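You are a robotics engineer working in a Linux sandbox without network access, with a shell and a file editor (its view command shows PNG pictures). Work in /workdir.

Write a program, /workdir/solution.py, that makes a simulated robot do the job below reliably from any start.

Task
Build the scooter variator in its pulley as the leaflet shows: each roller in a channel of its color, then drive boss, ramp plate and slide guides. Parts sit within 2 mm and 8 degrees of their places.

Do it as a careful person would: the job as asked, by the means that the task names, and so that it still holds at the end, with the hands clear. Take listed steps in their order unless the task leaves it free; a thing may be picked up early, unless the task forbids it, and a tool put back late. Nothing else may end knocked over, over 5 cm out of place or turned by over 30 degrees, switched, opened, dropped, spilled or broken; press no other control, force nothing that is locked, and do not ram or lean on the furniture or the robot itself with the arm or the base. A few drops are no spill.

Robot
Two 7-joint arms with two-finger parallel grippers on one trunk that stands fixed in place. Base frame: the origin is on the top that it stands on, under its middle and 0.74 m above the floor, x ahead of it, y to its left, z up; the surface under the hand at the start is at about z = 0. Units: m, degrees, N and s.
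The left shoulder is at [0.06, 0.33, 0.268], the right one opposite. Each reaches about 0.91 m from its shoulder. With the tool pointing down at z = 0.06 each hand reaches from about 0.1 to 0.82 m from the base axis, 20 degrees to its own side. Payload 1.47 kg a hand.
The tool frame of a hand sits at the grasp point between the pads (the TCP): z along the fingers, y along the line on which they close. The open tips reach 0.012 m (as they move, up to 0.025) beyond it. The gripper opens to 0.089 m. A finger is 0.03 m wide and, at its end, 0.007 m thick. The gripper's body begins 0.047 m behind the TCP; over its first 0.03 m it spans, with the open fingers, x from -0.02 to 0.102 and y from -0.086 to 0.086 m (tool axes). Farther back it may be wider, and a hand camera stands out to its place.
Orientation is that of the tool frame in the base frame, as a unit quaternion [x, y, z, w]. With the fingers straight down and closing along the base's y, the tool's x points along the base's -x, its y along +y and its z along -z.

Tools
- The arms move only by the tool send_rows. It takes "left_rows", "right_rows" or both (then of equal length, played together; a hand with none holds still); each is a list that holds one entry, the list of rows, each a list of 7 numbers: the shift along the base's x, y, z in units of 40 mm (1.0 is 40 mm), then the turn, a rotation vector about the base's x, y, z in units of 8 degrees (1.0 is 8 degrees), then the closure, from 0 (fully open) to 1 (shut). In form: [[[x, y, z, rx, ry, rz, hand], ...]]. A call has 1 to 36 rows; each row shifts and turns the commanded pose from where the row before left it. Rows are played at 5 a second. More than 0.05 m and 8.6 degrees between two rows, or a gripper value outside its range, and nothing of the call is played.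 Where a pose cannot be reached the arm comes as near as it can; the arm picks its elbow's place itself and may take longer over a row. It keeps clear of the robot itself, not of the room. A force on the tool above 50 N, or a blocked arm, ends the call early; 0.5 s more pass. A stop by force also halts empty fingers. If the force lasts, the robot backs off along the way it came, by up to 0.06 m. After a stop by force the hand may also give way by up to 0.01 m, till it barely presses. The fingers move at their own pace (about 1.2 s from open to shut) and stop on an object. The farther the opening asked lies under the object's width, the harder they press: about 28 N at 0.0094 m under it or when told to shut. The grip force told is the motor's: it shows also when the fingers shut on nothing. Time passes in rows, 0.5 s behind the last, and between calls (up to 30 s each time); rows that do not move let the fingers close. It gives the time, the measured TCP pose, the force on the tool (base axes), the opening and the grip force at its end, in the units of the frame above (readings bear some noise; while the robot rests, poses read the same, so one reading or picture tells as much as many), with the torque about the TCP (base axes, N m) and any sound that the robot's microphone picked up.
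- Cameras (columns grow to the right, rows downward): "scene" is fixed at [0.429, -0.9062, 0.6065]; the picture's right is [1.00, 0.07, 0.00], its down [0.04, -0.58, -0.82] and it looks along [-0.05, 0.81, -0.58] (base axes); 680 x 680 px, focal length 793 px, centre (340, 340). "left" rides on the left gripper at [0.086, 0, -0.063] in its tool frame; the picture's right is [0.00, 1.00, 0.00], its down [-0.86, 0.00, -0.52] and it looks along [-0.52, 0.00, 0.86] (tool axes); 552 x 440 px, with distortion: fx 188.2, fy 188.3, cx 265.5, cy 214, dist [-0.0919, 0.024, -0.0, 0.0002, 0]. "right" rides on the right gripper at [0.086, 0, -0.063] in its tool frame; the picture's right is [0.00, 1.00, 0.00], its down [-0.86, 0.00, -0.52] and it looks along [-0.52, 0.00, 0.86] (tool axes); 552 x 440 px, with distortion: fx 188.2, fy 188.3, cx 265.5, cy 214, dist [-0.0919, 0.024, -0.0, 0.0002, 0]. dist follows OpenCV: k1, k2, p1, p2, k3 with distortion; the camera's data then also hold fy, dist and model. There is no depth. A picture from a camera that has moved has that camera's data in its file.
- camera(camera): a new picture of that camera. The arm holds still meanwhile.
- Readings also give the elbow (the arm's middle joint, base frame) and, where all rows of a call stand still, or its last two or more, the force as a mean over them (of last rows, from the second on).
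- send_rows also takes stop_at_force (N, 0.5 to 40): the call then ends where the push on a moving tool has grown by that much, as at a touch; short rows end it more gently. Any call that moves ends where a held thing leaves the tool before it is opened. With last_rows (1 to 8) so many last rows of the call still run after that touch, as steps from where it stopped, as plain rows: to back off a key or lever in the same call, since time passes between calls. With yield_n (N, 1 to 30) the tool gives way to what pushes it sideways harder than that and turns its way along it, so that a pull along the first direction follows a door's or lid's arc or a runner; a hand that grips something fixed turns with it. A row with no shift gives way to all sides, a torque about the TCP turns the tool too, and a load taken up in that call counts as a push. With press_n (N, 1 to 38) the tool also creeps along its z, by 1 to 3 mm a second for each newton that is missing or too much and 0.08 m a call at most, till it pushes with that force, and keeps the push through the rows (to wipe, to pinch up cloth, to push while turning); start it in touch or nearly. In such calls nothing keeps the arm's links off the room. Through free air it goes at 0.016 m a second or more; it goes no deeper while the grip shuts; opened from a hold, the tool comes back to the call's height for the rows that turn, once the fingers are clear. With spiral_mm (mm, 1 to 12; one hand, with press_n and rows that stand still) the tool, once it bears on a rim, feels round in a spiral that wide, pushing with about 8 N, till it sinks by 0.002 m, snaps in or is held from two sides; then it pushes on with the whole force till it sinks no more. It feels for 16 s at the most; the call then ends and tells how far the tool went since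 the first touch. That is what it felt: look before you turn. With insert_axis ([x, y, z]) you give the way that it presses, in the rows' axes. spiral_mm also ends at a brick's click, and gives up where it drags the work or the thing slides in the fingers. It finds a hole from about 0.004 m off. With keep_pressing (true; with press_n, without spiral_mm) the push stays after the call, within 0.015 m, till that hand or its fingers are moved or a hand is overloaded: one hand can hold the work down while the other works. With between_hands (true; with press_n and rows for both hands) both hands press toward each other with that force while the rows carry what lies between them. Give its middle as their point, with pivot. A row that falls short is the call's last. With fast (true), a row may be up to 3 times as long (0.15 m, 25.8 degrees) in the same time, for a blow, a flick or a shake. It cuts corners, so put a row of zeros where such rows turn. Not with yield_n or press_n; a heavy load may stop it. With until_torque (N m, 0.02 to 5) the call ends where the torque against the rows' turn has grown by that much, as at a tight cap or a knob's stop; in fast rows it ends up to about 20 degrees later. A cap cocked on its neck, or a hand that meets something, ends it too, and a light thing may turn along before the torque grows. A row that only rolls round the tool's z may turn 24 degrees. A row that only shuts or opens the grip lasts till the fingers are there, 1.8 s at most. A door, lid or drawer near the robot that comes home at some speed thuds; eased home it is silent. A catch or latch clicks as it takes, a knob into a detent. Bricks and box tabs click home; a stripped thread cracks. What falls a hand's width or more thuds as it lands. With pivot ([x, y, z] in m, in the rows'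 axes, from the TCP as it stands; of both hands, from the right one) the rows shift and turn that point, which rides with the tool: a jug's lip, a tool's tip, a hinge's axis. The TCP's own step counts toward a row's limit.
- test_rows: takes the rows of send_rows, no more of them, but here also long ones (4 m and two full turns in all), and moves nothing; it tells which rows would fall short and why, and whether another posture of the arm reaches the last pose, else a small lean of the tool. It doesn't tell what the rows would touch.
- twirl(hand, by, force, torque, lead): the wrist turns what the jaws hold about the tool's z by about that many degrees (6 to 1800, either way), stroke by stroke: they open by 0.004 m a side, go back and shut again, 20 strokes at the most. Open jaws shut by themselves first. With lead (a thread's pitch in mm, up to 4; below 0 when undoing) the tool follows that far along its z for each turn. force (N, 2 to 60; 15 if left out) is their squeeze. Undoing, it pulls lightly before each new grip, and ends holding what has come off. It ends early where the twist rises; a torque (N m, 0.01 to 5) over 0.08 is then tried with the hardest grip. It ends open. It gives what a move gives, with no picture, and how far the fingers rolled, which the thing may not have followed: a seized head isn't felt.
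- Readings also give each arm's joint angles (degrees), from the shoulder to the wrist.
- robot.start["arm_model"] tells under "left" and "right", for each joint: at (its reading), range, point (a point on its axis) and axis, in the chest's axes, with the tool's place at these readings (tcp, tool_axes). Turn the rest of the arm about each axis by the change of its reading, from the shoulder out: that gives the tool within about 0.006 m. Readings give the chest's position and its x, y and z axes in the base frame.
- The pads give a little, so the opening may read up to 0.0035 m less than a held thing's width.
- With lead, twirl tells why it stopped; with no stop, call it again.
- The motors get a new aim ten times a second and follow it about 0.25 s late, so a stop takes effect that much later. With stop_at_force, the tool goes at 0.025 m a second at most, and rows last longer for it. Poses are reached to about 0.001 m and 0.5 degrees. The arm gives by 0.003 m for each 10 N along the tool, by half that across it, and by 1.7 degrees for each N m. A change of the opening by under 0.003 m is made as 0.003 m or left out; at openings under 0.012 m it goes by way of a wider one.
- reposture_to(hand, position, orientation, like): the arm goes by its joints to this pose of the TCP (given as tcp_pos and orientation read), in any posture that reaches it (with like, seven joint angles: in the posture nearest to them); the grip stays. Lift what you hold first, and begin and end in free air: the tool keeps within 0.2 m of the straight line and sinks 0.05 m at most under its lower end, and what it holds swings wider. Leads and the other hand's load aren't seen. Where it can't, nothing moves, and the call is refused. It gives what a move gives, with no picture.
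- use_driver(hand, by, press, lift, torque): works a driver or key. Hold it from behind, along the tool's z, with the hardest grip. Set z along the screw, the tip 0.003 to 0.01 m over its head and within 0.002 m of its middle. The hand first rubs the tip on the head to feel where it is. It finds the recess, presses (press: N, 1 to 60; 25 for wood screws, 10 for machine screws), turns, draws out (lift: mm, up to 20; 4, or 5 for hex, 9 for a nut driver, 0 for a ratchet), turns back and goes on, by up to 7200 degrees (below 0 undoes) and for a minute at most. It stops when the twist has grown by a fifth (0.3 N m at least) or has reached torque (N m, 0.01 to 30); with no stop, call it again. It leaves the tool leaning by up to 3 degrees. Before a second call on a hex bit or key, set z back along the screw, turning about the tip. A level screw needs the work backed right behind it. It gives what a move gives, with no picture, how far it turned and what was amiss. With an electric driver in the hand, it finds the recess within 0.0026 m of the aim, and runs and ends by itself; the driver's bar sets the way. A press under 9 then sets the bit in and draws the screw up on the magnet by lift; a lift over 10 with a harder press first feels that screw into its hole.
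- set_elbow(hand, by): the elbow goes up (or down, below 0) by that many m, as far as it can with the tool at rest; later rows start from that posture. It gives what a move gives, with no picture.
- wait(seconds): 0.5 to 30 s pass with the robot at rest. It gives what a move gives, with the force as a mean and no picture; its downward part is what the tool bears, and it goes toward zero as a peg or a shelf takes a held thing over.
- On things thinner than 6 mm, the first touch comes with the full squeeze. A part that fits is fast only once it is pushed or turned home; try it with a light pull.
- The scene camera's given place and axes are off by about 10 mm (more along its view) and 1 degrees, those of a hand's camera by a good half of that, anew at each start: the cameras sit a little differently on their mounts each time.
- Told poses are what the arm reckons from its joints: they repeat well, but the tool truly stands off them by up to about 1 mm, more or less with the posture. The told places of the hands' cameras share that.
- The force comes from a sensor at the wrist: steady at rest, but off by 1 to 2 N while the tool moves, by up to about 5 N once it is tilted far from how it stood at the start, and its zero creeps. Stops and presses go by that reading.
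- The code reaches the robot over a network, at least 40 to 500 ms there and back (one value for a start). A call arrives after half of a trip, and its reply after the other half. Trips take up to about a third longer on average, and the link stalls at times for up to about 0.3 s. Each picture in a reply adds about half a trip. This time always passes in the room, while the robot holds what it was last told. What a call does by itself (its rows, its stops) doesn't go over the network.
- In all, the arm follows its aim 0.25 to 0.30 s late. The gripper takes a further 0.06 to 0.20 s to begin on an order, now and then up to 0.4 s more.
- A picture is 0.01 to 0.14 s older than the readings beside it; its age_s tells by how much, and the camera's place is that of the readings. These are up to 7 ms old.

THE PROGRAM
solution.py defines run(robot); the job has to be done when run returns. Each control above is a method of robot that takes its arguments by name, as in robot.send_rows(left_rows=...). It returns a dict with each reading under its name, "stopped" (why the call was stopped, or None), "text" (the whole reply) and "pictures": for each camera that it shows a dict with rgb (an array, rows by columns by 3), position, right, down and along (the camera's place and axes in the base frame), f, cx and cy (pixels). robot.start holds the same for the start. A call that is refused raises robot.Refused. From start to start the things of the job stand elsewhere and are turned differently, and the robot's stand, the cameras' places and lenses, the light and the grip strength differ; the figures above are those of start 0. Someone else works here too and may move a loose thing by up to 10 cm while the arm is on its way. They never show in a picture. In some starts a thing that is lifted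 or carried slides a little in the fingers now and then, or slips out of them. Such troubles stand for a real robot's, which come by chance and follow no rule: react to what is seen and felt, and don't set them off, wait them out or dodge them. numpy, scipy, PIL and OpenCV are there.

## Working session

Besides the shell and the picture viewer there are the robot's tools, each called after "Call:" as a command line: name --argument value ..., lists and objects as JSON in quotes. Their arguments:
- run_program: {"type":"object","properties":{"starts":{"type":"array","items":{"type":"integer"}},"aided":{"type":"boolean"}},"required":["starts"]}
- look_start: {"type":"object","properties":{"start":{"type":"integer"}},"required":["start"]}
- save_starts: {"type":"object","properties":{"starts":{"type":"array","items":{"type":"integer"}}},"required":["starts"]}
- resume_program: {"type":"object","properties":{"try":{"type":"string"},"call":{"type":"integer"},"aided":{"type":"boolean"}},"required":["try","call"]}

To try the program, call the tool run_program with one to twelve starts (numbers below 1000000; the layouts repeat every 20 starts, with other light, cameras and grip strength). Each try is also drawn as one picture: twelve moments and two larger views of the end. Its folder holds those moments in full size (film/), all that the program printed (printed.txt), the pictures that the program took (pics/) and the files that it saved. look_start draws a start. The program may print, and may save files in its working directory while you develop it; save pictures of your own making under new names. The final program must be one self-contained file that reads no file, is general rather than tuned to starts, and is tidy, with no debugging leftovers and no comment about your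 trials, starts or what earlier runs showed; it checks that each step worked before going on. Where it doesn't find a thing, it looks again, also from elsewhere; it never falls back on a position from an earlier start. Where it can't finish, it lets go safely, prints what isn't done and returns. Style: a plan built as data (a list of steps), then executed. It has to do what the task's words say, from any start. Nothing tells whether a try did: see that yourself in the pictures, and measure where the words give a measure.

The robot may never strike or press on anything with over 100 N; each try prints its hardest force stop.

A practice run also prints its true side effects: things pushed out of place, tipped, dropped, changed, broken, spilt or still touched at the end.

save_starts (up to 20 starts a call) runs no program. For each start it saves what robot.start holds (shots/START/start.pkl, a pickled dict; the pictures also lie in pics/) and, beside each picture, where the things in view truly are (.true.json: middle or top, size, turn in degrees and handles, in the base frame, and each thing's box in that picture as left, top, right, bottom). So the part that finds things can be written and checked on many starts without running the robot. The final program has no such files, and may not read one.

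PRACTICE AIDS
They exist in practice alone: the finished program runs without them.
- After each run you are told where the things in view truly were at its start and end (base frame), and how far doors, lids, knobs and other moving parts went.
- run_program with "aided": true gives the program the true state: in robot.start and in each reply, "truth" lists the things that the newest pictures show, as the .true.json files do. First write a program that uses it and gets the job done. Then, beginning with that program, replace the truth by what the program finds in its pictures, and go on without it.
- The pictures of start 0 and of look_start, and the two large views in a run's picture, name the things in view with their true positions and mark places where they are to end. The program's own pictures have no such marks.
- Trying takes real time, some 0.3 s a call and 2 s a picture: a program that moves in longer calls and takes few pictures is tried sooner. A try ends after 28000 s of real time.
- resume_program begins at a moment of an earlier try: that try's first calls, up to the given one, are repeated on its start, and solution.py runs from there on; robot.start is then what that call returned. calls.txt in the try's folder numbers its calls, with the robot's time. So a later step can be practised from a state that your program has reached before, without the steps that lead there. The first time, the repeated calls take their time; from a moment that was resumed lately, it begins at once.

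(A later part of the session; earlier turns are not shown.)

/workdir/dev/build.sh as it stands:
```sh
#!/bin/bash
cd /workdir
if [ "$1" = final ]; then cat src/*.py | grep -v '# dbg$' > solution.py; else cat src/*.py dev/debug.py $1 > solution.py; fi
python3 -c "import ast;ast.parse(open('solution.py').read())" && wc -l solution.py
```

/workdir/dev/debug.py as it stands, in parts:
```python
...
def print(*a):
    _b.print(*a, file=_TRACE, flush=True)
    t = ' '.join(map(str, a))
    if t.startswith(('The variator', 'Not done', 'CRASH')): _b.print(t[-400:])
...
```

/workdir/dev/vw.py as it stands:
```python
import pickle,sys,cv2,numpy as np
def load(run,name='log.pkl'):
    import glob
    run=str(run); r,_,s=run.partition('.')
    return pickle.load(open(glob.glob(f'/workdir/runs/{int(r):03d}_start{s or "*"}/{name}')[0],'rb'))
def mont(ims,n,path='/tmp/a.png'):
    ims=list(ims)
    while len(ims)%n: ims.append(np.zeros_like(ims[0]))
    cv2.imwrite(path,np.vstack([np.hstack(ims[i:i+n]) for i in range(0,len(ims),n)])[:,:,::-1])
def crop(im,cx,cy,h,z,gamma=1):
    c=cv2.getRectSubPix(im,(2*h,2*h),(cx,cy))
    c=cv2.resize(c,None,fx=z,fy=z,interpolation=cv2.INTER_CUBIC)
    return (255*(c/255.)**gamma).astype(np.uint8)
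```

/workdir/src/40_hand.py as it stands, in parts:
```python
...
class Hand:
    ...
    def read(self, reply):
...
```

```bash
cd /workdir; tail -40 runs/029_start13/trace.txt | cut -c1-260; echo; grep -v "hypotheses\|tilted\|pulley" runs/029_start12/trace.txt | cut -c1-200 | tail -70; cat dev/debug.py; cat dev/ev.py dev/res.sh dev/ld.py
```

```text
    again [-0.1 -0.1 -0.1] 0.01 grasp [-233.   12.] 0.015 0.028999999999999998
    gripped 0.0153 [ 0.   0.2 -0.5] [0.3 0.2 0.3]
    [pic 18 seat_straight] held [-0.4 -0.6  0.2] tilt 90
    pulley [-0.17 -0.13  0.01 -0.06] 99.0
    down [ 0.1  0.1  0.   0.2 -0.2] [0.1 0.  0.2]
    [pic 19 review]
    pulley [ 0.04 -0.51  1.31  0.04] 118.0
red roller at 240 degrees
    [state at call 93, cpu 9]
    choices [(1.5, [0.13, -0.23], 'left', True), (1.3, [0.13, -0.23], 'right', True), (-0.9, [0.13, -0.23], 'left', False)]
    [pic 20 examine]
    [pic 21 examine]
    hypotheses [(0, 0.039), (0, 0.038), (0, 0.039), (1, 0.231)]
    tilted 0.4 0.039
    examined [ 136.4 -226.8   20.9] 0.4 [ 136.6 -226.8   18.5] 127.7 up [ 0. -1.  0.] 0.038
    choices [(1.4, [0.14, -0.23], 'left', True), (0.8, [0.14, -0.23], 'right', True), (-0.9, [0.14, -0.23], 'left', False)]
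    [pic 22 pick]
    again [-0.1 -0.1  2.3] 0.011 grasp [-232.   24.] 0.015 0.028999999999999998
    gripped 0.0153 [-0.3  0.6  0.2] [0.6 0.1 0.6]
    [unreach] left [  0.384  -0.302   0.078 138.493  12.   ] 7 left hand would fall short: row 1 (row 1: the arm would meet the other arm; short by 0.015 m and 0.0 degrees; another posture of the arm reaches the last pose)
    [unreach] left [  0.384  -0.302   0.078 138.493  12.   ] 7 left hand would fall short: row 1, 2 (row 1: the arm would meet the other arm; short by 0.094 m and 0.0 degrees; another posture of the arm reaches the last pose)
red roller at 240 degrees: the left hand finds no way
    [unreach] left [  0.213  -0.132   0.04  150.      0.   ] 7 left hand would fall short: row 1 (row 1: the arm would meet the other arm; short by 0.015 m and 0.0 degrees; another posture of the arm reaches the last pose)
    [unreach] left [  0.213  -0.102   0.04  150.      0.   ] 7 left hand would fall short: row 1 (row 1: the arm would meet the other arm; short by 0.015 m and 0.0 degrees; another posture of the arm reaches the last pose)
    [unreach] left [  0.243  -0.132   0.04  150.      0.   ] 7 left hand would fall short: row 1 (row 1: the arm would meet the other arm; short by 0.015 m and 0.0 degrees; another posture of the arm reaches the last pose)
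    [unreach] left [  0.21  -0.13   0.04 150.     6.  ] 7 left hand would fall short: row 1 (row 1: the arm would meet the other arm; short by 0.015 m and 0.0 degrees; another posture of the arm reaches the last pose)
    [unreach] left [  0.216  -0.133   0.039 150.     -6.   ] 7 left hand would fall short: row 1 (row 1: the arm would meet the other arm; short by 0.015 m and 0.0 degrees; another posture of the arm reaches the last pose)
    [unreach] left [  0.183  -0.072   0.04  150.      0.   ] 7 left hand would fall short: row 1 (row 1: the arm would meet the other arm; short by 0.015 m and 0.0 degrees; another posture of the arm reaches the last pose)
    [unreach] left [  0.243  -0.102   0.04  150.      0.   ] 7 left hand would fall short: row 1 (row 1: the arm would meet the other arm; short by 0.015 m and 0.0 degrees; another posture of the arm reaches the last pose)
    [unreach] left [  0.21  -0.1    0.04 150.     6.  ] 7 left hand would fall short: row 1 (row 1: the arm would meet the other arm; short by 0.015 m and 0.0 degrees; another posture of the arm reaches the last pose)
    [unreach] left [  0.216  -0.103   0.039 150.     -6.   ] 7 left hand would fall short: row 1 (row 1: the arm would meet the other arm; short by 0.015 m and 0.0 degrees; another posture of the arm reaches the last pose)
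    [unreach] left [  0.242  -0.133   0.04  120.      0.   ] 7 left hand would fall short: row 1 (row 1: the arm would meet the other arm; short by 0.015 m and 0.0 degrees; another posture of the arm reaches the last pose)
    [unreach] left [  0.24  -0.13   0.04 150.     6.  ] 7 left hand would fall short: row 1 (row 1: the arm would meet the other arm; short by 0.015 m and 0.0 degrees; another posture of the arm reaches the last pose)
    [unreach] left [  0.246  -0.133   0.039 150.     -6.   ] 7 left hand would fall short: row 1 (row 1: the arm would meet the other arm; short by 0.015 m and 0.0 degrees; another posture of the arm reaches the last pose)
    [unreach] left [  0.213  -0.072   0.04  150.      0.   ] 7 left hand would fall short: row 1 (row 1: the arm would meet the other arm; short by 0.015 m and 0.0 degrees; another posture of the arm reaches the last pose)
    [unreach] left [  0.212  -0.133   0.04  120.      0.   ] 7 left hand would fall short: row 1 (row 1: the arm would meet the other arm; short by 0.015 m and 0.0 degrees; another posture of the arm reaches the last pose)
    [unreach] left [  0.273  -0.132   0.04  150.      0.   ] 7 left hand would fall short: row 1 (row 1: the arm would meet the other arm; short by 0.015 m and 0.0 degrees; another posture of the arm reaches the last pose)
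Giving up: the left hand finds no way
Not done: red roller at 240 degrees, yellow roller at 60 degrees, yellow roller at 180 degrees, yellow roller at 300 degrees, drive boss, ramp plate, slide guide at 30 degrees, slide guide at 150 degrees, slide guide at 270 degrees
[calls 132]

    [state at call 577, cpu 70]
    choices [(7.0, [0.28, 0.12], 'right', False), (4.5, [0.28, 0.12], 'left', False), (4.1, [0.31, 0.35], 'left', True)]
    gripped 0.0 [0.9 1.4 4.9] [-0.7  0.   6.8]
yellow roller at 300 degrees: the fingers missed the yellow roller
    [pic 94 free_hand]
    [pic 95 review]
    roller? [1.   0.72 0.46]
    astray yellow roller [14.5 27.4 41.5]
    [pic 96 review]
    roller? [1.   0.84 0.58]
    astray yellow roller [14.2 26.8 41.4]
yellow roller at 60 degrees
    [state at call 600, cpu 72]
    choices [(4.2, [0.28, 0.12], 'right', False), (3.6, [0.33, -0.16], 'right', True), (3.5, [0.28, 0.12], 'left', False)]
    gripped 0.0 [1.6 2.5 4.6] [ 0.3 -0.1  7.4]
yellow roller at 60 degrees: the fingers missed the yellow roller
    [pic 97 free_hand]
    [pic 98 review]
    roller? [0.94 0.79 0.34]
    astray yellow roller [15.1 25.5 41.4]
    [pic 99 review]
    roller? [0.98 0.84 0.66]
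    astray yellow roller [14.9 26.2 41.4]
yellow roller at 60 degrees
    [state at call 620, cpu 74]
    choices [(3.6, [0.33, -0.16], 'right', True), (3.3, [0.31, 0.35], 'left', True), (2.9, [0.33, -0.16], 'left', True)]
    [pic 100 examine]
yellow roller at 60 degrees: the yellow roller is not where it was seen
yellow roller at 60 degrees
    [state at call 623, cpu 75]
    choices [(3.3, [0.31, 0.35], 'left', True), (2.8, [0.28, 0.12], 'left', False), (2.7, [0.31, 0.35], 'right', True)]
    [pic 101 examine]
    [pic 102 examine]
    examined [314.4 350.9  18.9] 0.5 [314.5 350.9  19.6] 74.9 up [ 0. -1.  0.] 0.118
    choices [(4.5, [0.31, 0.35], 'left', True), (3.1, [0.31, 0.35], 'right', True), (0.6, [0.31, 0.35], 'left', False)]
    [pic 103 pick]
    again [ 0.2  0.6 -0.2] 0.047 grasp [255.   0.] 0.015 0.028999999999999998
    gripped 0.0151 [ 0.5 -0.2  0.7] [ 0.  -0.2  0. ]
    [pic 104 seat_straight] held [0.8 0.1 0. ] tilt 90
    down [ 3.8 -1.5 12.3  0.2 -0.1] [0.8 0.9 2.2]
yellow roller at 60 degrees: the yellow roller does not go in
    set down [  0.36    0.2     0.036 240.      0.   ] [ 0.5  0.4 -2.4]
    [pic 105 free_hand]
    [pic 106 review]
    roller? [0.96 0.68 0.5 ]
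    astray yellow roller [14.  26.7 42.3]
    [pic 107 review]
    roller? [1.   0.49 0.5 ]
    astray yellow roller [14.4 26.6 42.1]
yellow roller at 300 degrees
    [state at call 667, cpu 79]
    choices [(4.4, [0.36, 0.2], 'left', True), (3.6, [0.36, 0.2], 'right', True), (3.5, [0.28, 0.12], 'left', False)]
    [pic 108 examine]
    [pic 109 examine]
    examined [362.5 202.6  10.4] 0.1 [361.5 203.1   7.5] 59.9 up [-0.   -0.99  0.12] 0.033
    choices [(4.4, [0.36, 0.2], 'left', True), (3.7, [0.36, 0.2], 'right', True), (1.0, [0.36, 0.2], 'left', False)]
    [pic 110 pick]
    again [-0.   0.1  0.8] 0.017 grasp [60.  0.] 0.015 0.028999999999999998
    gripped 0.0149 [-0.7 -0.4  0.4] [0.3 0.  0.5]
    [pic 111 seat_straight] held [-0.4 -0.1  2.3] tilt 90 SLID
    down [ 0.3  0.8 -0.2 -0.1 -0. ] [0.2 0.  0.3]
    [pic 112 review]
    roller? [1.  0.5 0.5]
    astray yellow roller [14.5 26.9 41.8]
    [pic 113 review]
    roller? [1.  0.8 0.5]
    astray yellow roller [14.2 27.4 41.9]
Giving up: the yellow roller at 60 degrees has failed 12 times
Not done: yellow roller at 60 degrees, drive boss, ramp plate, slide guide at 30 degrees, slide guide at 150 degrees, slide guide at 270 degrees
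[calls 700]
# ======== development hooks ========
import pickle, traceback, inspect, base64, time as _time
np.set_printoptions(suppress=True, linewidth=200)
_LOG, _SHOP, _STATES, _CALLS, _LAST = [], [], {}, [0], {}
import builtins as _b
_TRACE = open('trace.txt', 'w')
def print(*a):
    _b.print(*a, file=_TRACE, flush=True)
    t = ' '.join(map(str, a))
    if t.startswith(('The variator', 'Not done', 'CRASH')): _b.print(t[-400:])
class _Robot:
    def __init__(s, r): s._r = r; s.start = r.start; s.Refused = r.Refused
    def __getattr__(s, n):
        f = getattr(s._r, n)
        def g(**k):
            _CALLS[0] += 1; d = f(**k); _LAST['reply'] = d
            if d.get('stopped') and 'as much as was asked' not in d['stopped']: print('    [call %d STOP] %s' % (_CALLS[0], d['stopped'][:200]))
            if 'sound' in d['text'].lower() or 'click' in d['text'].lower(): print('    [sound]', [l for l in d['text'].split('\n') if 'sound' in l.lower() or 'click' in l.lower()])
            return d
        return g
_look = Hand.look
def _logged_look(self):
    v = _look(self); reply = _LAST['reply']
    tags = [f.function for f in inspect.stack()[1:3]]
    _LOG.append(dict(tag=tags[tags[0] == 'look_at'], side=self.side, pic=v.picture, tool=self.tool, w=self.opening, mount=self.mount.copy(),
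                     load=None if self.load is None else (self.load.kind.name, self.load.where.copy()), truth=reply.get('truth'),
                     pulley=None if _SHOP[0].pulley is None else _SHOP[0].pulley.copy(), call=_CALLS[0], done=len(_SHOP[0].done)))
    note = ''
    T = reply.get('truth')
    if T and self.load is not None:
        pts = corners(self.load.kind.solids); mid = carry(self.tool @ self.load.where, (pts.min(0) + pts.max(0)) / 2)
        c = [t for t in T if t['name'] == self.load.kind.name]
        if c:
            t = min(c, key=lambda t: norm(t['centre'] - mid)); e = (t['centre'] - mid) @ self.tool[:3, :3] * 1000
            note += ' held %s tilt %s%s' % (e.round(1), t.get('tilt'), ' SLID' if norm(e) > 2.2 else '')
    if T and _LOG[-1]['tag'] in ('review',):
        P = [t for t in T if t['name'] == 'variator pulley']
        for t in T:
            if P and t['name'] in ('slide guide', 'ramp plate') and t['centre'][2] > 0.04:
                d = np.subtract(t['centre'], P[0]['centre'])
                note += ' %s r%.1f z%.0f tilt%d yaw%d;' % (t['name'][-5:], norm(d[:2]) * 1e3, t['centre'][2] * 1e3, t['tilt'], wrap(t['yaw'] - P[0]['yaw'] - 30 * (t['name'] == 'slide guide'), 120))
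    print('    [pic %d %s]' % (len(_LOG) - 1, _LOG[-1]['tag']) + note)
    return v
Hand.look = _logged_look
_init = Workshop.__init__
def _shop_init(self, robot):
    _SHOP.append(self); _init(self, robot)
Workshop.__init__ = _shop_init
def _reaches(self, poses):
    rows = self.rows(np.array(poses))
    t = self.robot.test_rows(**{f"{self.side}_rows": [rows]})["text"]
    ok = "every row is in reach" in t.lower()
    if not ok: print('    [unreach]', self.side, np.round(poses[-1], 3), len(rows), t[:200])
    return ok
Hand.reaches = _reaches
_attempt = Workshop.attempt
def _saving_attempt(s, step):
    if s.hand is not None:
        _STATES[_CALLS[0]] = dict(pulley=s.pulley.copy(), done=[PLAN.index(d) for d in s.done], room=dict(s.room.__dict__), bare=np.packbits(s.bare),
            parts=[(KINDS.index(p.kind), p.position, p.doubt, p.where, p.astray) for p in s.parts], hand=s.hands.index(s.hand),
            hands=[(h.mount, h.calibrated, h.closure) for h in s.hands])
    print('    [state at call %d, cpu %.0f]' % (_CALLS[0], _time.process_time()))
    return _attempt(s, step)
Workshop.attempt = _saving_attempt
def _restore(s, blob):
    d = pickle.loads(base64.b64decode(blob))
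    s.pulley = d['pulley']; s.done = {PLAN[i] for i in d['done']}; s.room = Room(np.zeros(3)); s.room.__dict__.update(d['room'])
    s.bare = np.unpackbits(d['bare'])[:s.bare.size].reshape(s.bare.shape) > 0
    s.parts = [Part(KINDS[k], *rest) for k, *rest in d['parts']]; s.hand = s.hands[d['hand']]
    for h, (m, c, cl) in zip(s.hands, d['hands']): h.mount, h.calibrated, h.closure = m, c, cl
_run = run
def run(robot):
    try:
        _run(_Robot(robot))
    except Exception:
        print('CRASH', traceback.format_exc())
    finally:
        print('[calls %d]' % _CALLS[0])
        pickle.dump(_LOG, open('log.pkl', 'wb')); pickle.dump(_STATES, open('states.pkl', 'wb'))
"""ev.py RUN [verbose]: events of each start of a run"""
import os,sys,glob,re
for run in sys.argv[1].split(','):
  for d in sorted(glob.glob(f'/workdir/runs/{int(run):03d}_*'),key=lambda s:int(s.split('start')[-1])):
    print('==',d.split('/')[-1]); last=''
    for l in open(d+'/trace.txt' if os.path.exists(d+'/trace.txt') else d+'/printed.txt'):
        l=l.rstrip()
        if '[state at' in l: last=re.search(r'call (\d+)',l).group(1)
        if (not l.startswith(' ') and (':' in l or 'built' in l or '[calls' in l)) or any(k in l for k in ('STOP','astray','SLID','?','CRASH','Error','set down','slide True')):
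            print(' ',last,l.strip()[:170])
#!/bin/bash
# res.sh RUN CALL [extra.py]
cd /workdir
python3 - "$@" <<'P' > /tmp/res.py
import sys,pickle,glob,base64
run,call=int(sys.argv[1]),int(sys.argv[2])
d=pickle.load(open(glob.glob(f'/workdir/runs/{run:03d}_*/states.pkl')[0],'rb'))[call]
print('_BLOB=%r'%base64.b64encode(pickle.dumps(d)))
print('def _look_round(s):\n    _CALLS[0]=%d\n    _restore(s,_BLOB)\nWorkshop.look_round=_look_round'%call)
if len(sys.argv)>3: print(open(sys.argv[3]).read())
P
dev/build.sh /tmp/res.py
import glob,pickle,json,sys,time
import numpy as np
np.set_printoptions(suppress=True,linewidth=200)
exec(compile(''.join(open(f).read() for f in sorted(glob.glob('/workdir/src/*.py'))),'solution_src','exec'))
sys.path.insert(0,'/workdir/dev')
from vw import *
def truth(i):
    th={}
    for cam in ('scene','left','right'):
        for t in json.load(open(f'/workdir/shots/{i}/pics/000_{cam}.true.json'))['things']: th.setdefault((t['name'],tuple(t['centre'])),t)
    return list(th.values())
def start(i): return pickle.load(open(f'/workdir/shots/{i}/start.pkl','rb'))
def mk(l): return View(l['pic'],l['mount'],l['tool'],l['w'])
def zoom(v,centre,h,z,gamma=.6):
    c=v.project(np.array(centre)); lo=np.round(c).astype(int)-h
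    im=cv2.copyMakeBorder(v.picture['rgb'],200,200,200,200,0)[lo[1]+200:lo[1]+200+2*h,lo[0]+200:lo[0]+200+2*h]
    im=(255*(cv2.resize(im,None,fx=z,fy=z,interpolation=cv2.INTER_CUBIC)/255.)**gamma).astype(np.uint8)
    def line(pts,col=(0,255,255),closed=True):
        cv2.polylines(im,[np.int32(((v.project(np.array(pts))-lo+.5)*z-.5)*16)],closed,col,1,cv2.LINE_AA,4)
    return im,line
def outline(v,shape,where,h=25,z=8,gamma=.55,draw=True):
    im,line=zoom(v,carry(where,corners(shape)).mean(0),h,z,gamma)
    if draw:
        for s in shape: line(carry(where,s.upper)); line(carry(where,s.lower),(255,0,255))
    return im
```

```bash
cd /workdir; cat dev/sh.py; grep -n "down\|gripped\|again\|examined\|roller?" runs/029_start12/trace.txt | sed -n 1,60p | cut -c1-160; python3 dev/sh.py 29.12 95,96,98,99
```

```text
import sys; sys.path.insert(0,'/workdir/dev')
from vw import *
run=sys.argv[1]; L=load(run); idx=[int(a) for a in sys.argv[2].split(',')]
h=int(sys.argv[3]) if len(sys.argv)>3 else 110; cy=int(sys.argv[4]) if len(sys.argv)>4 else 240
ims=[]
for i in idx:
    im=crop(L[i]['pic']['rgb'],L[i]['pic']['cx'],cy,h,1,0.7); im=cv2.resize(im,(500,500),interpolation=cv2.INTER_CUBIC)
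    cv2.putText(im,f"{i} {L[i]['tag']}",(5,20),0,0.7,(255,0,255),2); ims.append(im)
mont(ims,3)
15:    examined [302.  299.4  19.5] 0.1 [302.1 299.8  19.2] 76.3 up [ 0. -1.  0.] 0.037
18:    again [-0.1  0.1  0.7] 0.016 grasp [76.  0.] 0.015 0.028999999999999998
19:    gripped 0.0149 [0.  0.1 0.3] [-0.1  0.  -0.2]
22:    down [ 0.2  0.3 -0.3 -0.3 -0.2] [ 0.4 -0.4 -0.2]
32:    examined [366.8 337.7  19.9] 0.1 [366.9 337.9  19.6] 74.9 up [ 0. -1.  0.] 0.058
35:    again [ 0.   0.3 -0.7] 0.018 grasp [255.   0.] 0.015 0.028999999999999998
36:    gripped 0.0151 [-0.  -0.2  0.4] [ 0.4 -0.2 -0.1]
39:    down [-0.4 -0.1  4.9  0.1 -0.1] [ 0.3  0.  -0.4]
49:    examined [326.8 401.9  20.7] 0.2 [326.4 401.5  19.9] 77.5 up [ 0. -1.  0.] 0.03
52:    again [-0.1  0.  -0.5] 0.012 grasp [258.   0.] 0.015 0.028999999999999998
53:    gripped 0.0149 [ 0.9 -0.2  0.5] [-0.2 -0.2  0.4]
56:    down [-0.1 -0.7  0.4  0.2  0.1] [ 0.3  0.1 -0.2]
66:    examined [379.6 388.8  19.7] 0.1 [379.6 388.9  20.3] 76.4 up [ 0. -1.  0.] 0.099
69:    again [-0.2  0.1  9.8] 0.998 grasp [76.  0.] 0.015 0.028999999999999998
81:    examined [329.9 399.2  21.9] 0.5 [329.7 400.   21.2] 134.3 up [-0.   -0.98 -0.2 ] 0.087
84:    again [0.  0.1 0.3] 0.083 grasp [-226.    0.] 0.015 0.028999999999999998
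85:    gripped 0.0161 [0.4 0.4 0.4] [0.3 0.2 0.3]
88:    down [ 0.2 -0.3  2.3  0.1 -0.1] [0.  0.  0.7]
98:    gripped 0.0 [ 1.9 -1.6  5.4] [-3.7  1.6 14.7]
103:    roller? [1.   0.72 0.5 ]
107:    roller? [1.   0.75 0.47]
112:    gripped 0.0 [ 1.1 -0.1  4.6] [-3.1  4.3 14.6]
117:    roller? [1.   0.79 0.45]
121:    roller? [1.   0.74 0.42]
132:    gripped 0.0 [-0.4  2.4  4.7] [-0.8  0.   7.1]
137:    roller? [1.   0.85 0.57]
141:    roller? [1.   0.67 0.35]
146:    gripped 0.0 [ 1.4 -1.3  4.6] [-1.2  1.7 11.8]
151:    roller? [1.   0.87 0.45]
155:    roller? [1.   0.88 0.49]
160:    gripped 0.0 [0.5 0.7 5. ] [-3.2  5.4 15. ]
165:    roller? [1.   0.84 0.5 ]
169:    roller? [1.   0.81 0.5 ]
174:    gripped 0.0 [-0.   2.5  4.7] [-0.8  0.3  6.8]
179:    roller? [1.   0.79 0.54]
183:    roller? [0.92 0.74 0.45]
188:    gripped 0.0 [ 0.4 -0.5  4.7] [-2.   3.4 12.1]
193:    roller? [0.98 0.97 0.5 ]
197:    roller? [0.99 0.75 0.42]
202:    gripped 0.0 [1.1 0.2 4.7] [-0.8  4.  12.8]
207:    roller? [0.93 0.74 0.5 ]
211:    roller? [1.   0.88 0.39]
216:    gripped 0.0 [0.7 2.1 4.7] [-0.6 -0.4  8.4]
221:    roller? [1.   0.91 0.5 ]
225:    roller? [1.   0.65 0.5 ]
230:    gripped 0.0 [1.  2.  4.7] [-1.2  0.4  8. ]
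235:    roller? [1.   0.79 0.56]
239:    roller? [0.92 0.72 0.41]
248:    examined [354.7 289.7  21.3] 0.4 [354.7 289.4  21.2] 77.4 up [ 0. -1.  0.] 0.078
251:    again [-0.2 -0.  -0.7] 0.047 grasp [257.   0.] 0.015 0.028999999999999998
252:    gripped 0.0149 [-0.3  0.2 -0.4] [-0.4 -0.3  0.1]
255:    down [ 0.3 -0.   0.1 -0.3 -0.1] [-0.4  0.3  0.1]
258:    roller? [0.94 0.8  0.51]
262:    roller? [1.   0.64 0.5 ]
272:    gripped 0.0 [ 0.9 -1.2  4.6] [-0.4  1.7 11.2]
277:    roller? [1.   0.98 0.5 ]
281:    roller? [1.   0.89 0.38]
286:    gripped 0.0 [ 1.5 -0.   4.9] [-0.9  4.1 13.2]
291:    roller? [1.   0.61 0.49]
295:    roller? [1.   0.79 0.5 ]
```

View /tmp/a.png

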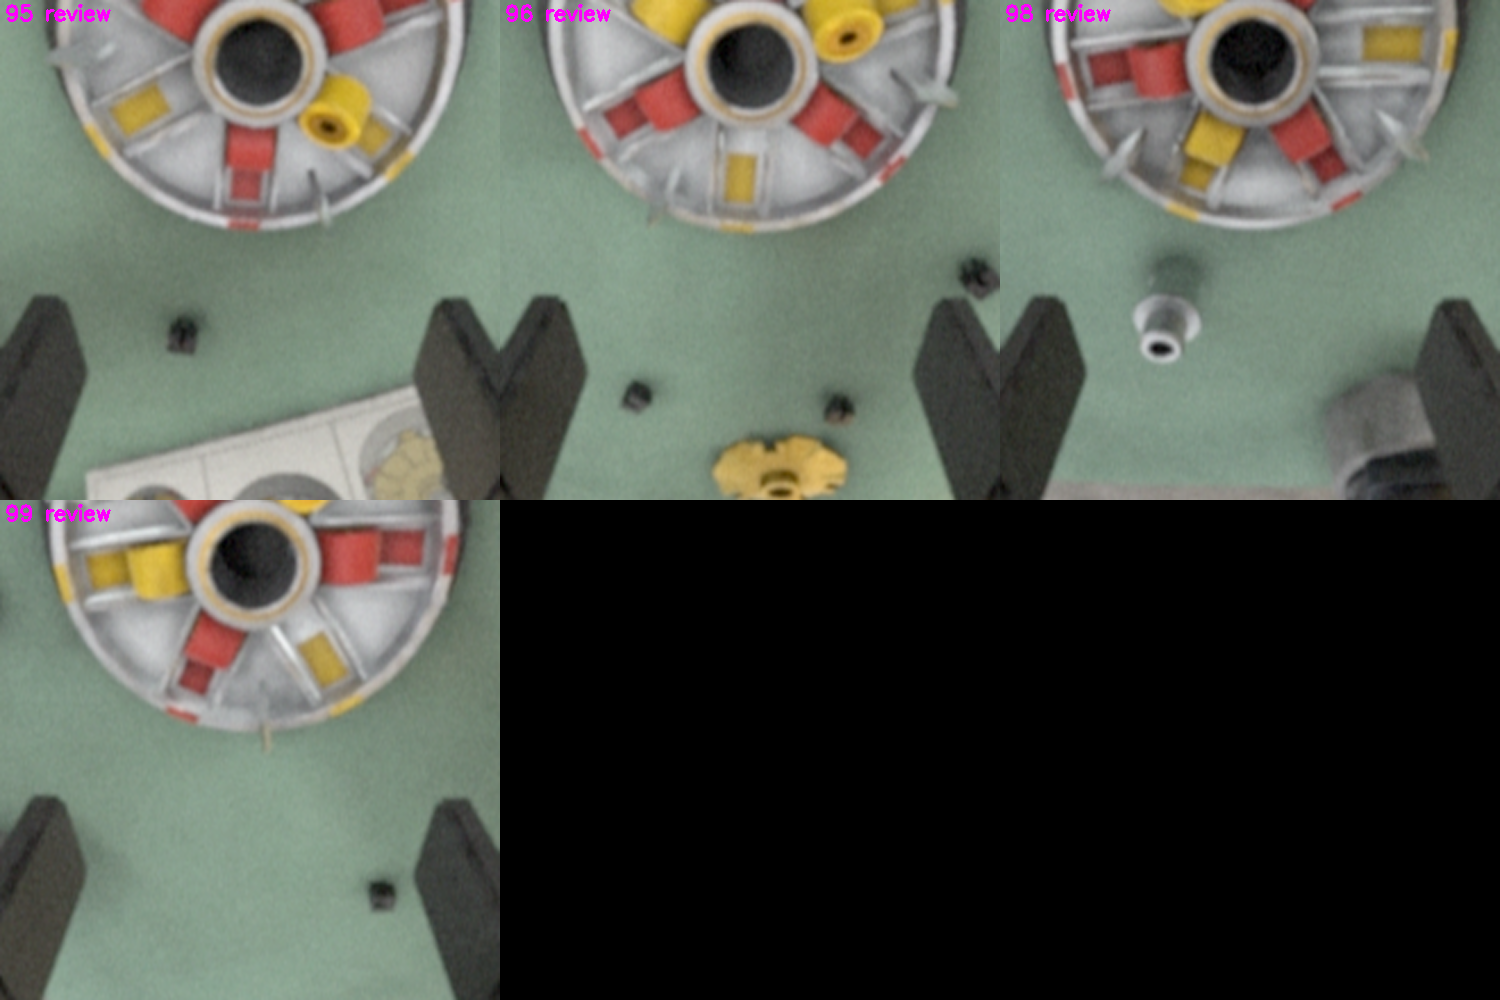

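```bash
cd /workdir; python3 - <<'E'
import glob,re,collections
import numpy as np
D=collections.defaultdict(list); G=collections.defaultdict(list)
for d in sorted(glob.glob('runs/02[4-9]_*')):
    try: L=open(d+'/trace.txt').read().split('\n')
    except: continue
    step=None;g=None;held=''
    for l in L:
        if l and not l.startswith(' ') and ':' not in l: step=l.split(' at')[0].split()[-1]
        if 'gripped' in l: g=float(l.split()[1])
        if 'again' in l and 'grasp' in l: gr=l.split('grasp')[1]
        if 'held' in l: held=l.split('held')[1]
        if l.strip().startswith('down'):
            v=[float(x) for x in re.findall(r'-?\d+\.\d*',l)]
            D[step].append(v[2]); G[step].append(g)
            if step=='roller' and v[2]>1.2: print(d,g,gr,held,l)
for k in D: print(k,len(D[k]),np.percentile(D[k],[0,5,50,95,100]),np.percentile(G[k],[0,2,50,98,100]))
print(collections.Counter(G['roller']))
E
```

```text
runs/024_start0 0.0148  [-48.   0.] 0.015 0.028999999999999998  [-0.6 -0.3 -0.1] tilt 90     down [ 0.2  0.6  2.4 -0.2  0.1] [-0.2  0.1 -0.3]
runs/024_start0 0.0148  [-46.   0.] 0.015 0.028999999999999998  [-0.4 -0.5 -0.1] tilt 90     down [-0.4  0.1  2.8  0.1 -0.1] [-0.2  0.   0. ]
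runs/024_start8 0.0148  [246.   0.] 0.015 0.028999999999999998  [ 0.   0.2 -0.4] tilt 90     down [ 0.4 -0.1  2.8  0.1  0.1] [-0.2  0.7 -0.8]
runs/024_start8 0.0151  [246.   0.] 0.015 0.028999999999999998  [ 0.3 -0.4  0.2] tilt 90     down [ 0.7 -0.3  2.8 -0.2  0. ] [-0.3  0.4 -0.5]
runs/028_start16 0.0147  [-67.   0.] 0.015 0.028999999999999998  [-0.2 -1.   0. ] tilt 89     down [ 0.   0.   2.9  0.2 -0. ] [ 0.5 -0.5  0.1]
runs/028_start18 0.0147  [260.   0.] 0.015 0.028999999999999998  [-1.3  0.3  0. ] tilt 90     down [-0.4  0.1  3.7  0.1 -0.1] [ 0.6 -0.4  0.1]
runs/028_start18 0.0152  [261.   0.] 0.015 0.028999999999999998  [0.1 0.9 0.5] tilt 90     down [-0.4 -0.1  2.4  0.4 -0. ] [ 0.1  0.  -0.4]
runs/028_start2 0.0148  [-79. -22.] 0.015 0.028999999999999998  [-0.7  0.4  0.8] tilt 90     down [-0.4  0.   3.6  0.1  0.2] [ 0.1  0.1 -0.2]
runs/028_start4 0.0147  [-253.  -22.] 0.015 0.028999999999999998  [ 0.1 -0.4  0.2] tilt 90     down [ 0.4 -0.8  2.5  0.2 -0. ] [ 0.   0.  -0.3]
runs/028_start4 0.0147  [269.   0.] 0.015 0.028999999999999998  [-0.1  0.3 -0.1] tilt 90     down [ 0.8 -0.5  3.3  0.1 -0.1] [ 0.   0.3 -0.5]
runs/028_start6 0.0154  [-87.  12.] 0.015 0.028999999999999998  [0.9 0.2 0.2] tilt 90     down [-0.3 -0.5  2.8  0.   0.1] [ 0.2 -0.3 -0.2]
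runs/029_start11 0.0147  [-243.  -12.] 0.015 0.028999999999999998  [0.2 0.1 0.2] tilt 90     down [-0.1 -0.6  2.3 -0.3  0. ] [ 0.1 -0.2 -0.4]
runs/029_start11 0.0147  [-244.  -12.] 0.015 0.028999999999999998  [ 0.6  0.1 -0.5] tilt 90     down [ 0.4 -0.3  2.4 -0.1  0.2] [ 0.6 -0.4 -0.1]
runs/029_start12 0.0151  [255.   0.] 0.015 0.028999999999999998  [-0.1 -0.4 -0.2] tilt 90     down [-0.4 -0.1  4.9  0.1 -0.1] [ 0.3  0.  -0.4]
runs/029_start12 0.0161  [-226.    0.] 0.015 0.028999999999999998  [-1.1 -0.8 -0.9] tilt 101     down [ 0.2 -0.3  2.3  0.1 -0.1] [0.  0.  0.7]
runs/029_start12 0.0151  [255.   0.] 0.015 0.028999999999999998  [0.8 0.1 0. ] tilt 90     down [ 3.8 -1.5 12.3  0.2 -0.1] [0.8 0.9 2.2]
runs/029_start14 0.0152  [269.   0.] 0.015 0.028999999999999998  [ 0.8  0.1 -0.2] tilt 90     down [0.8 0.1 2.9 0.1 0.1] [-0.6  0.   1. ]
runs/029_start14 0.0148  [260.   0.] 0.015 0.028999999999999998  [ 0.4 -0.4  0.3] tilt 90     down [ 0.1  0.3  2.9 -0.1 -0.1] [-1.2 -0.1  0.6]
runs/029_start3 0.0151  [236.   0.] 0.015 0.028999999999999998  [ 0.3 -0.2 -0.5] tilt 90     down [ 0.6 -0.1  2.6  0.1  0.1] [0.3 0.1 0. ]
runs/029_start3 0.0148  [236. -22.] 0.015 0.028999999999999998  [-0.5 -0.7  0.4] tilt 91     down [-0.4  0.1  2.9 -0.1 -0.1] [0.1 0.1 0.1]
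runs/029_start3 0.0151  [236.   0.] 0.015 0.028999999999999998  [-0.  -0.  -0.3] tilt 90     down [-0.  -0.1  2.4  0.  -0.1] [ 0.2  0.  -0.3]
runs/029_start6 0.0154  [-87.  12.] 0.015 0.028999999999999998  [ 0.8  0.4 -0.1] tilt 90     down [-0.4 -0.4  2.2 -0.1  0.2] [-0.1 -0.1  0.1]
runs/029_start6 0.0147  [-88.  24.] 0.015 0.028999999999999998  [-0.5 -0.6 -0.6] tilt 91     down [-0.8  0.4  2.9 -0.1  0.1] [-0.1 -0.1 -0.1]
roller 111 [-1.2  -0.75  0.    2.9  12.3 ] [0.0147 0.0147 0.0149 0.0154 0.0179]
boss 14 [0.4   0.465 0.7   1.49  2.4  ] [0.0192 0.0192 0.0197 0.0201 0.0201]
plate 16 [-0.5 -0.5  0.2  3.6 10.2] [0.0295  0.02956 0.03085 0.0321  0.0321 ]
Counter({0.0147: 34, 0.0152: 20, 0.0148: 19, 0.0151: 16, 0.0153: 10, 0.0154: 6, 0.0149: 4, 0.0179: 1, 0.0161: 1})
```

```bash
cd /workdir; grep -h "unreach" runs/029_start14/trace.txt | cut -c1-220 | head -24; grep -c unreach runs/02[89]_*/trace.txt; grep -h "examined" runs/02[6-9]_*/trace.txt | awk '{print}' | grep -v "up \[ *-\?0\. *-\?1\. *-\?0\. *\]" | grep -v "up \[ *-\?0\. *-\?0\. *1\. *\]" | cut -c1-140
```

```text
    [unreach] left [  0.061  -0.148   0.1   120.      0.   ] 6 left hand would fall short: row 5 (row 5: the arm would meet the other arm; short by 0.01 m and 0.0 degrees; no clear posture reaches the last pose from here
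    [unreach] left [  0.061  -0.148   0.1   140.      0.   ] 6 left hand would fall short: row 5 (row 5: the arm would meet the other arm; short by 0.01 m and 3.0 degrees; no clear posture reaches the last pose from here
    [unreach] left [  0.061  -0.148   0.1   100.      0.   ] 6 left hand would fall short: row 5 (row 5: the arm would meet the other arm; short by 0.01 m and 3.0 degrees; no clear posture reaches the last pose from here
    [unreach] left [  0.061  -0.148   0.1   160.      0.   ] 6 left hand would fall short: row 5, 6 (row 5: the arm would meet the other arm; short by 0.009 m and 5.0 degrees; no clear posture reaches the last pose from 
    [unreach] left [ 0.061 -0.148  0.1   80.     0.   ] 6 left hand would fall short: row 5, 6 (row 5: the arm would meet the other arm; short by 0.01 m and 5.0 degrees; no clear posture reaches the last pose from here; 
    [unreach] left [  0.061  -0.148   0.1   180.      0.   ] 6 left hand would fall short: row 5, 6 (row 5: the arm would meet the other arm; short by 0.01 m and 8.0 degrees; no clear posture reaches the last pose from h
    [unreach] left [ 0.061 -0.148  0.1   60.     0.   ] 6 left hand would fall short: row 5, 6 (row 5: the arm would meet the other arm; short by 0.01 m and 8.0 degrees; no clear posture reaches the last pose from here; 
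    [unreach] left [  0.061  -0.148   0.1   200.      0.   ] 6 left hand would fall short: row 5, 6 (row 5: the arm would meet the other arm; short by 0.01 m and 10.0 degrees; no clear posture reaches the last pose from 
    [unreach] left [ 0.061 -0.148  0.1   40.     0.   ] 6 left hand would fall short: row 5, 6 (row 5: the arm would meet the other arm; short by 0.01 m and 11.0 degrees; no clear posture reaches the last pose from here;
    [unreach] left [  0.061  -0.148   0.1   220.      0.   ] 6 left hand would fall short: row 5, 6 (row 5: the arm would meet the other arm; short by 0.01 m and 13.0 degrees; no clear posture reaches the last pose from 
    [unreach] left [ 0.061 -0.148  0.1   20.     0.   ] 6 left hand would fall short: row 5, 6 (row 5: the arm would meet the other arm; short by 0.011 m and 14.0 degrees; no clear posture reaches the last pose from here
    [unreach] left [  0.061  -0.148   0.1   240.      0.   ] 6 left hand would fall short: row 5, 6 (row 5: the arm would meet the other arm; short by 0.011 m and 17.0 degrees; no clear posture reaches the last pose from
    [unreach] left [ 0.061 -0.148  0.1    0.     0.   ] 6 left hand would fall short: row 5, 6 (row 5: the arm would meet the other arm; short by 0.012 m and 18.0 degrees; no clear posture reaches the last pose from here
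    [unreach] left [  0.061  -0.148   0.1   340.      0.   ] 6 left hand would fall short: row 5, 6 (row 5: the arm would meet the other arm; short by 0.012 m and 22.0 degrees; no clear posture reaches the last pose from
    [unreach] left [  0.061  -0.148   0.1   320.      0.   ] 6 left hand would fall short: row 5, 6 (row 5: the arm would meet the other arm; short by 0.013 m and 26.0 degrees; no clear posture reaches the last pose from
    [unreach] left [   0.21     0.099    0.081 -179.966    0.   ] 8 left hand would fall short: row 2 (row 2: the arm would meet the other arm; short by 0.114 m and 47.0 degrees; another posture of the arm reaches the la
    [unreach] left [ 0.063 -0.149  0.1   80.     0.   ] 6 left hand would fall short: row 5 (row 5: the arm would meet the other arm; short by 0.011 m and 0.0 degrees; no clear posture reaches the last pose from here; it
    [unreach] left [ 0.063 -0.149  0.1   60.     0.   ] 6 left hand would fall short: row 5 (row 5: the arm would meet the other arm; short by 0.011 m and 3.0 degrees; no clear posture reaches the last pose from here; it
    [unreach] left [  0.063  -0.149   0.1   100.      0.   ] 6 left hand would fall short: row 5 (row 5: the arm would meet the other arm; short by 0.011 m and 3.0 degrees; no clear posture reaches the last pose from her
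    [unreach] left [ 0.063 -0.149  0.1   40.     0.   ] 6 left hand would fall short: row 5, 6 (row 5: the arm would meet the other arm; short by 0.011 m and 5.0 degrees; no clear posture reaches the last pose from here;
    [unreach] left [  0.063  -0.149   0.1   120.      0.   ] 6 left hand would fall short: row 5, 6 (row 5: the arm would meet the other arm; short by 0.011 m and 5.0 degrees; no clear posture reaches the last pose from 
    [unreach] left [ 0.063 -0.149  0.1   20.     0.   ] 6 left hand would fall short: row 5, 6 (row 5: the arm would meet the other arm; short by 0.011 m and 8.0 degrees; no clear posture reaches the last pose from here;
    [unreach] left [  0.063  -0.149   0.1   140.      0.   ] 6 left hand would fall short: row 5, 6 (row 5: the arm would meet the other arm; short by 0.011 m and 8.0 degrees; no clear posture reaches the last pose from 
    [unreach] left [ 0.063 -0.149  0.1    0.     0.   ] 6 left hand would fall short: row 5, 6 (row 5: the arm would meet the other arm; short by 0.01 m and 11.0 degrees; no clear posture reaches the last pose from here;
runs/028_start1/trace.txt:1
runs/028_start11/trace.txt:111
runs/028_start13/trace.txt:19
runs/028_start16/trace.txt:0
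runs/028_start18/trace.txt:5
runs/028_start2/trace.txt:0
runs/028_start4/trace.txt:5
runs/028_start6/trace.txt:8
runs/029_start1/trace.txt:0
runs/029_start11/trace.txt:1
runs/029_start12/trace.txt:0
runs/029_start13/trace.txt:17
runs/029_start14/trace.txt:46
runs/029_start3/trace.txt:12
runs/029_start4/trace.txt:4
runs/029_start6/trace.txt:4
    examined [ 92.1 -73.7  21.8] 0.2 [103.4 -94.6  12.8] 26.5 up [ 0.   -1.    0.09] 0.157
    examined [183.1 -72.5  21.7] 0.2 [192.8 -90.3   9.8] 30.9 up [ 0.   -1.    0.09] 0.173
    examined [183.1 -73.9  22.3] 0.1 [193.7 -91.2  11.8] 31.6 up [ 0.   -1.    0.09] 0.19
    examined [329.9 399.2  21.9] 0.5 [329.7 400.   21.2] 134.3 up [-0.   -0.98 -0.2 ] 0.087
    examined [362.5 202.6  10.4] 0.1 [361.5 203.1   7.5] 59.9 up [-0.   -0.99  0.12] 0.033
    examined [312.7 362.4  19.1] 0.3 [312.3 362.5  20.5] 88.4 up [ 0.   -0.99  0.13] 0.036
```

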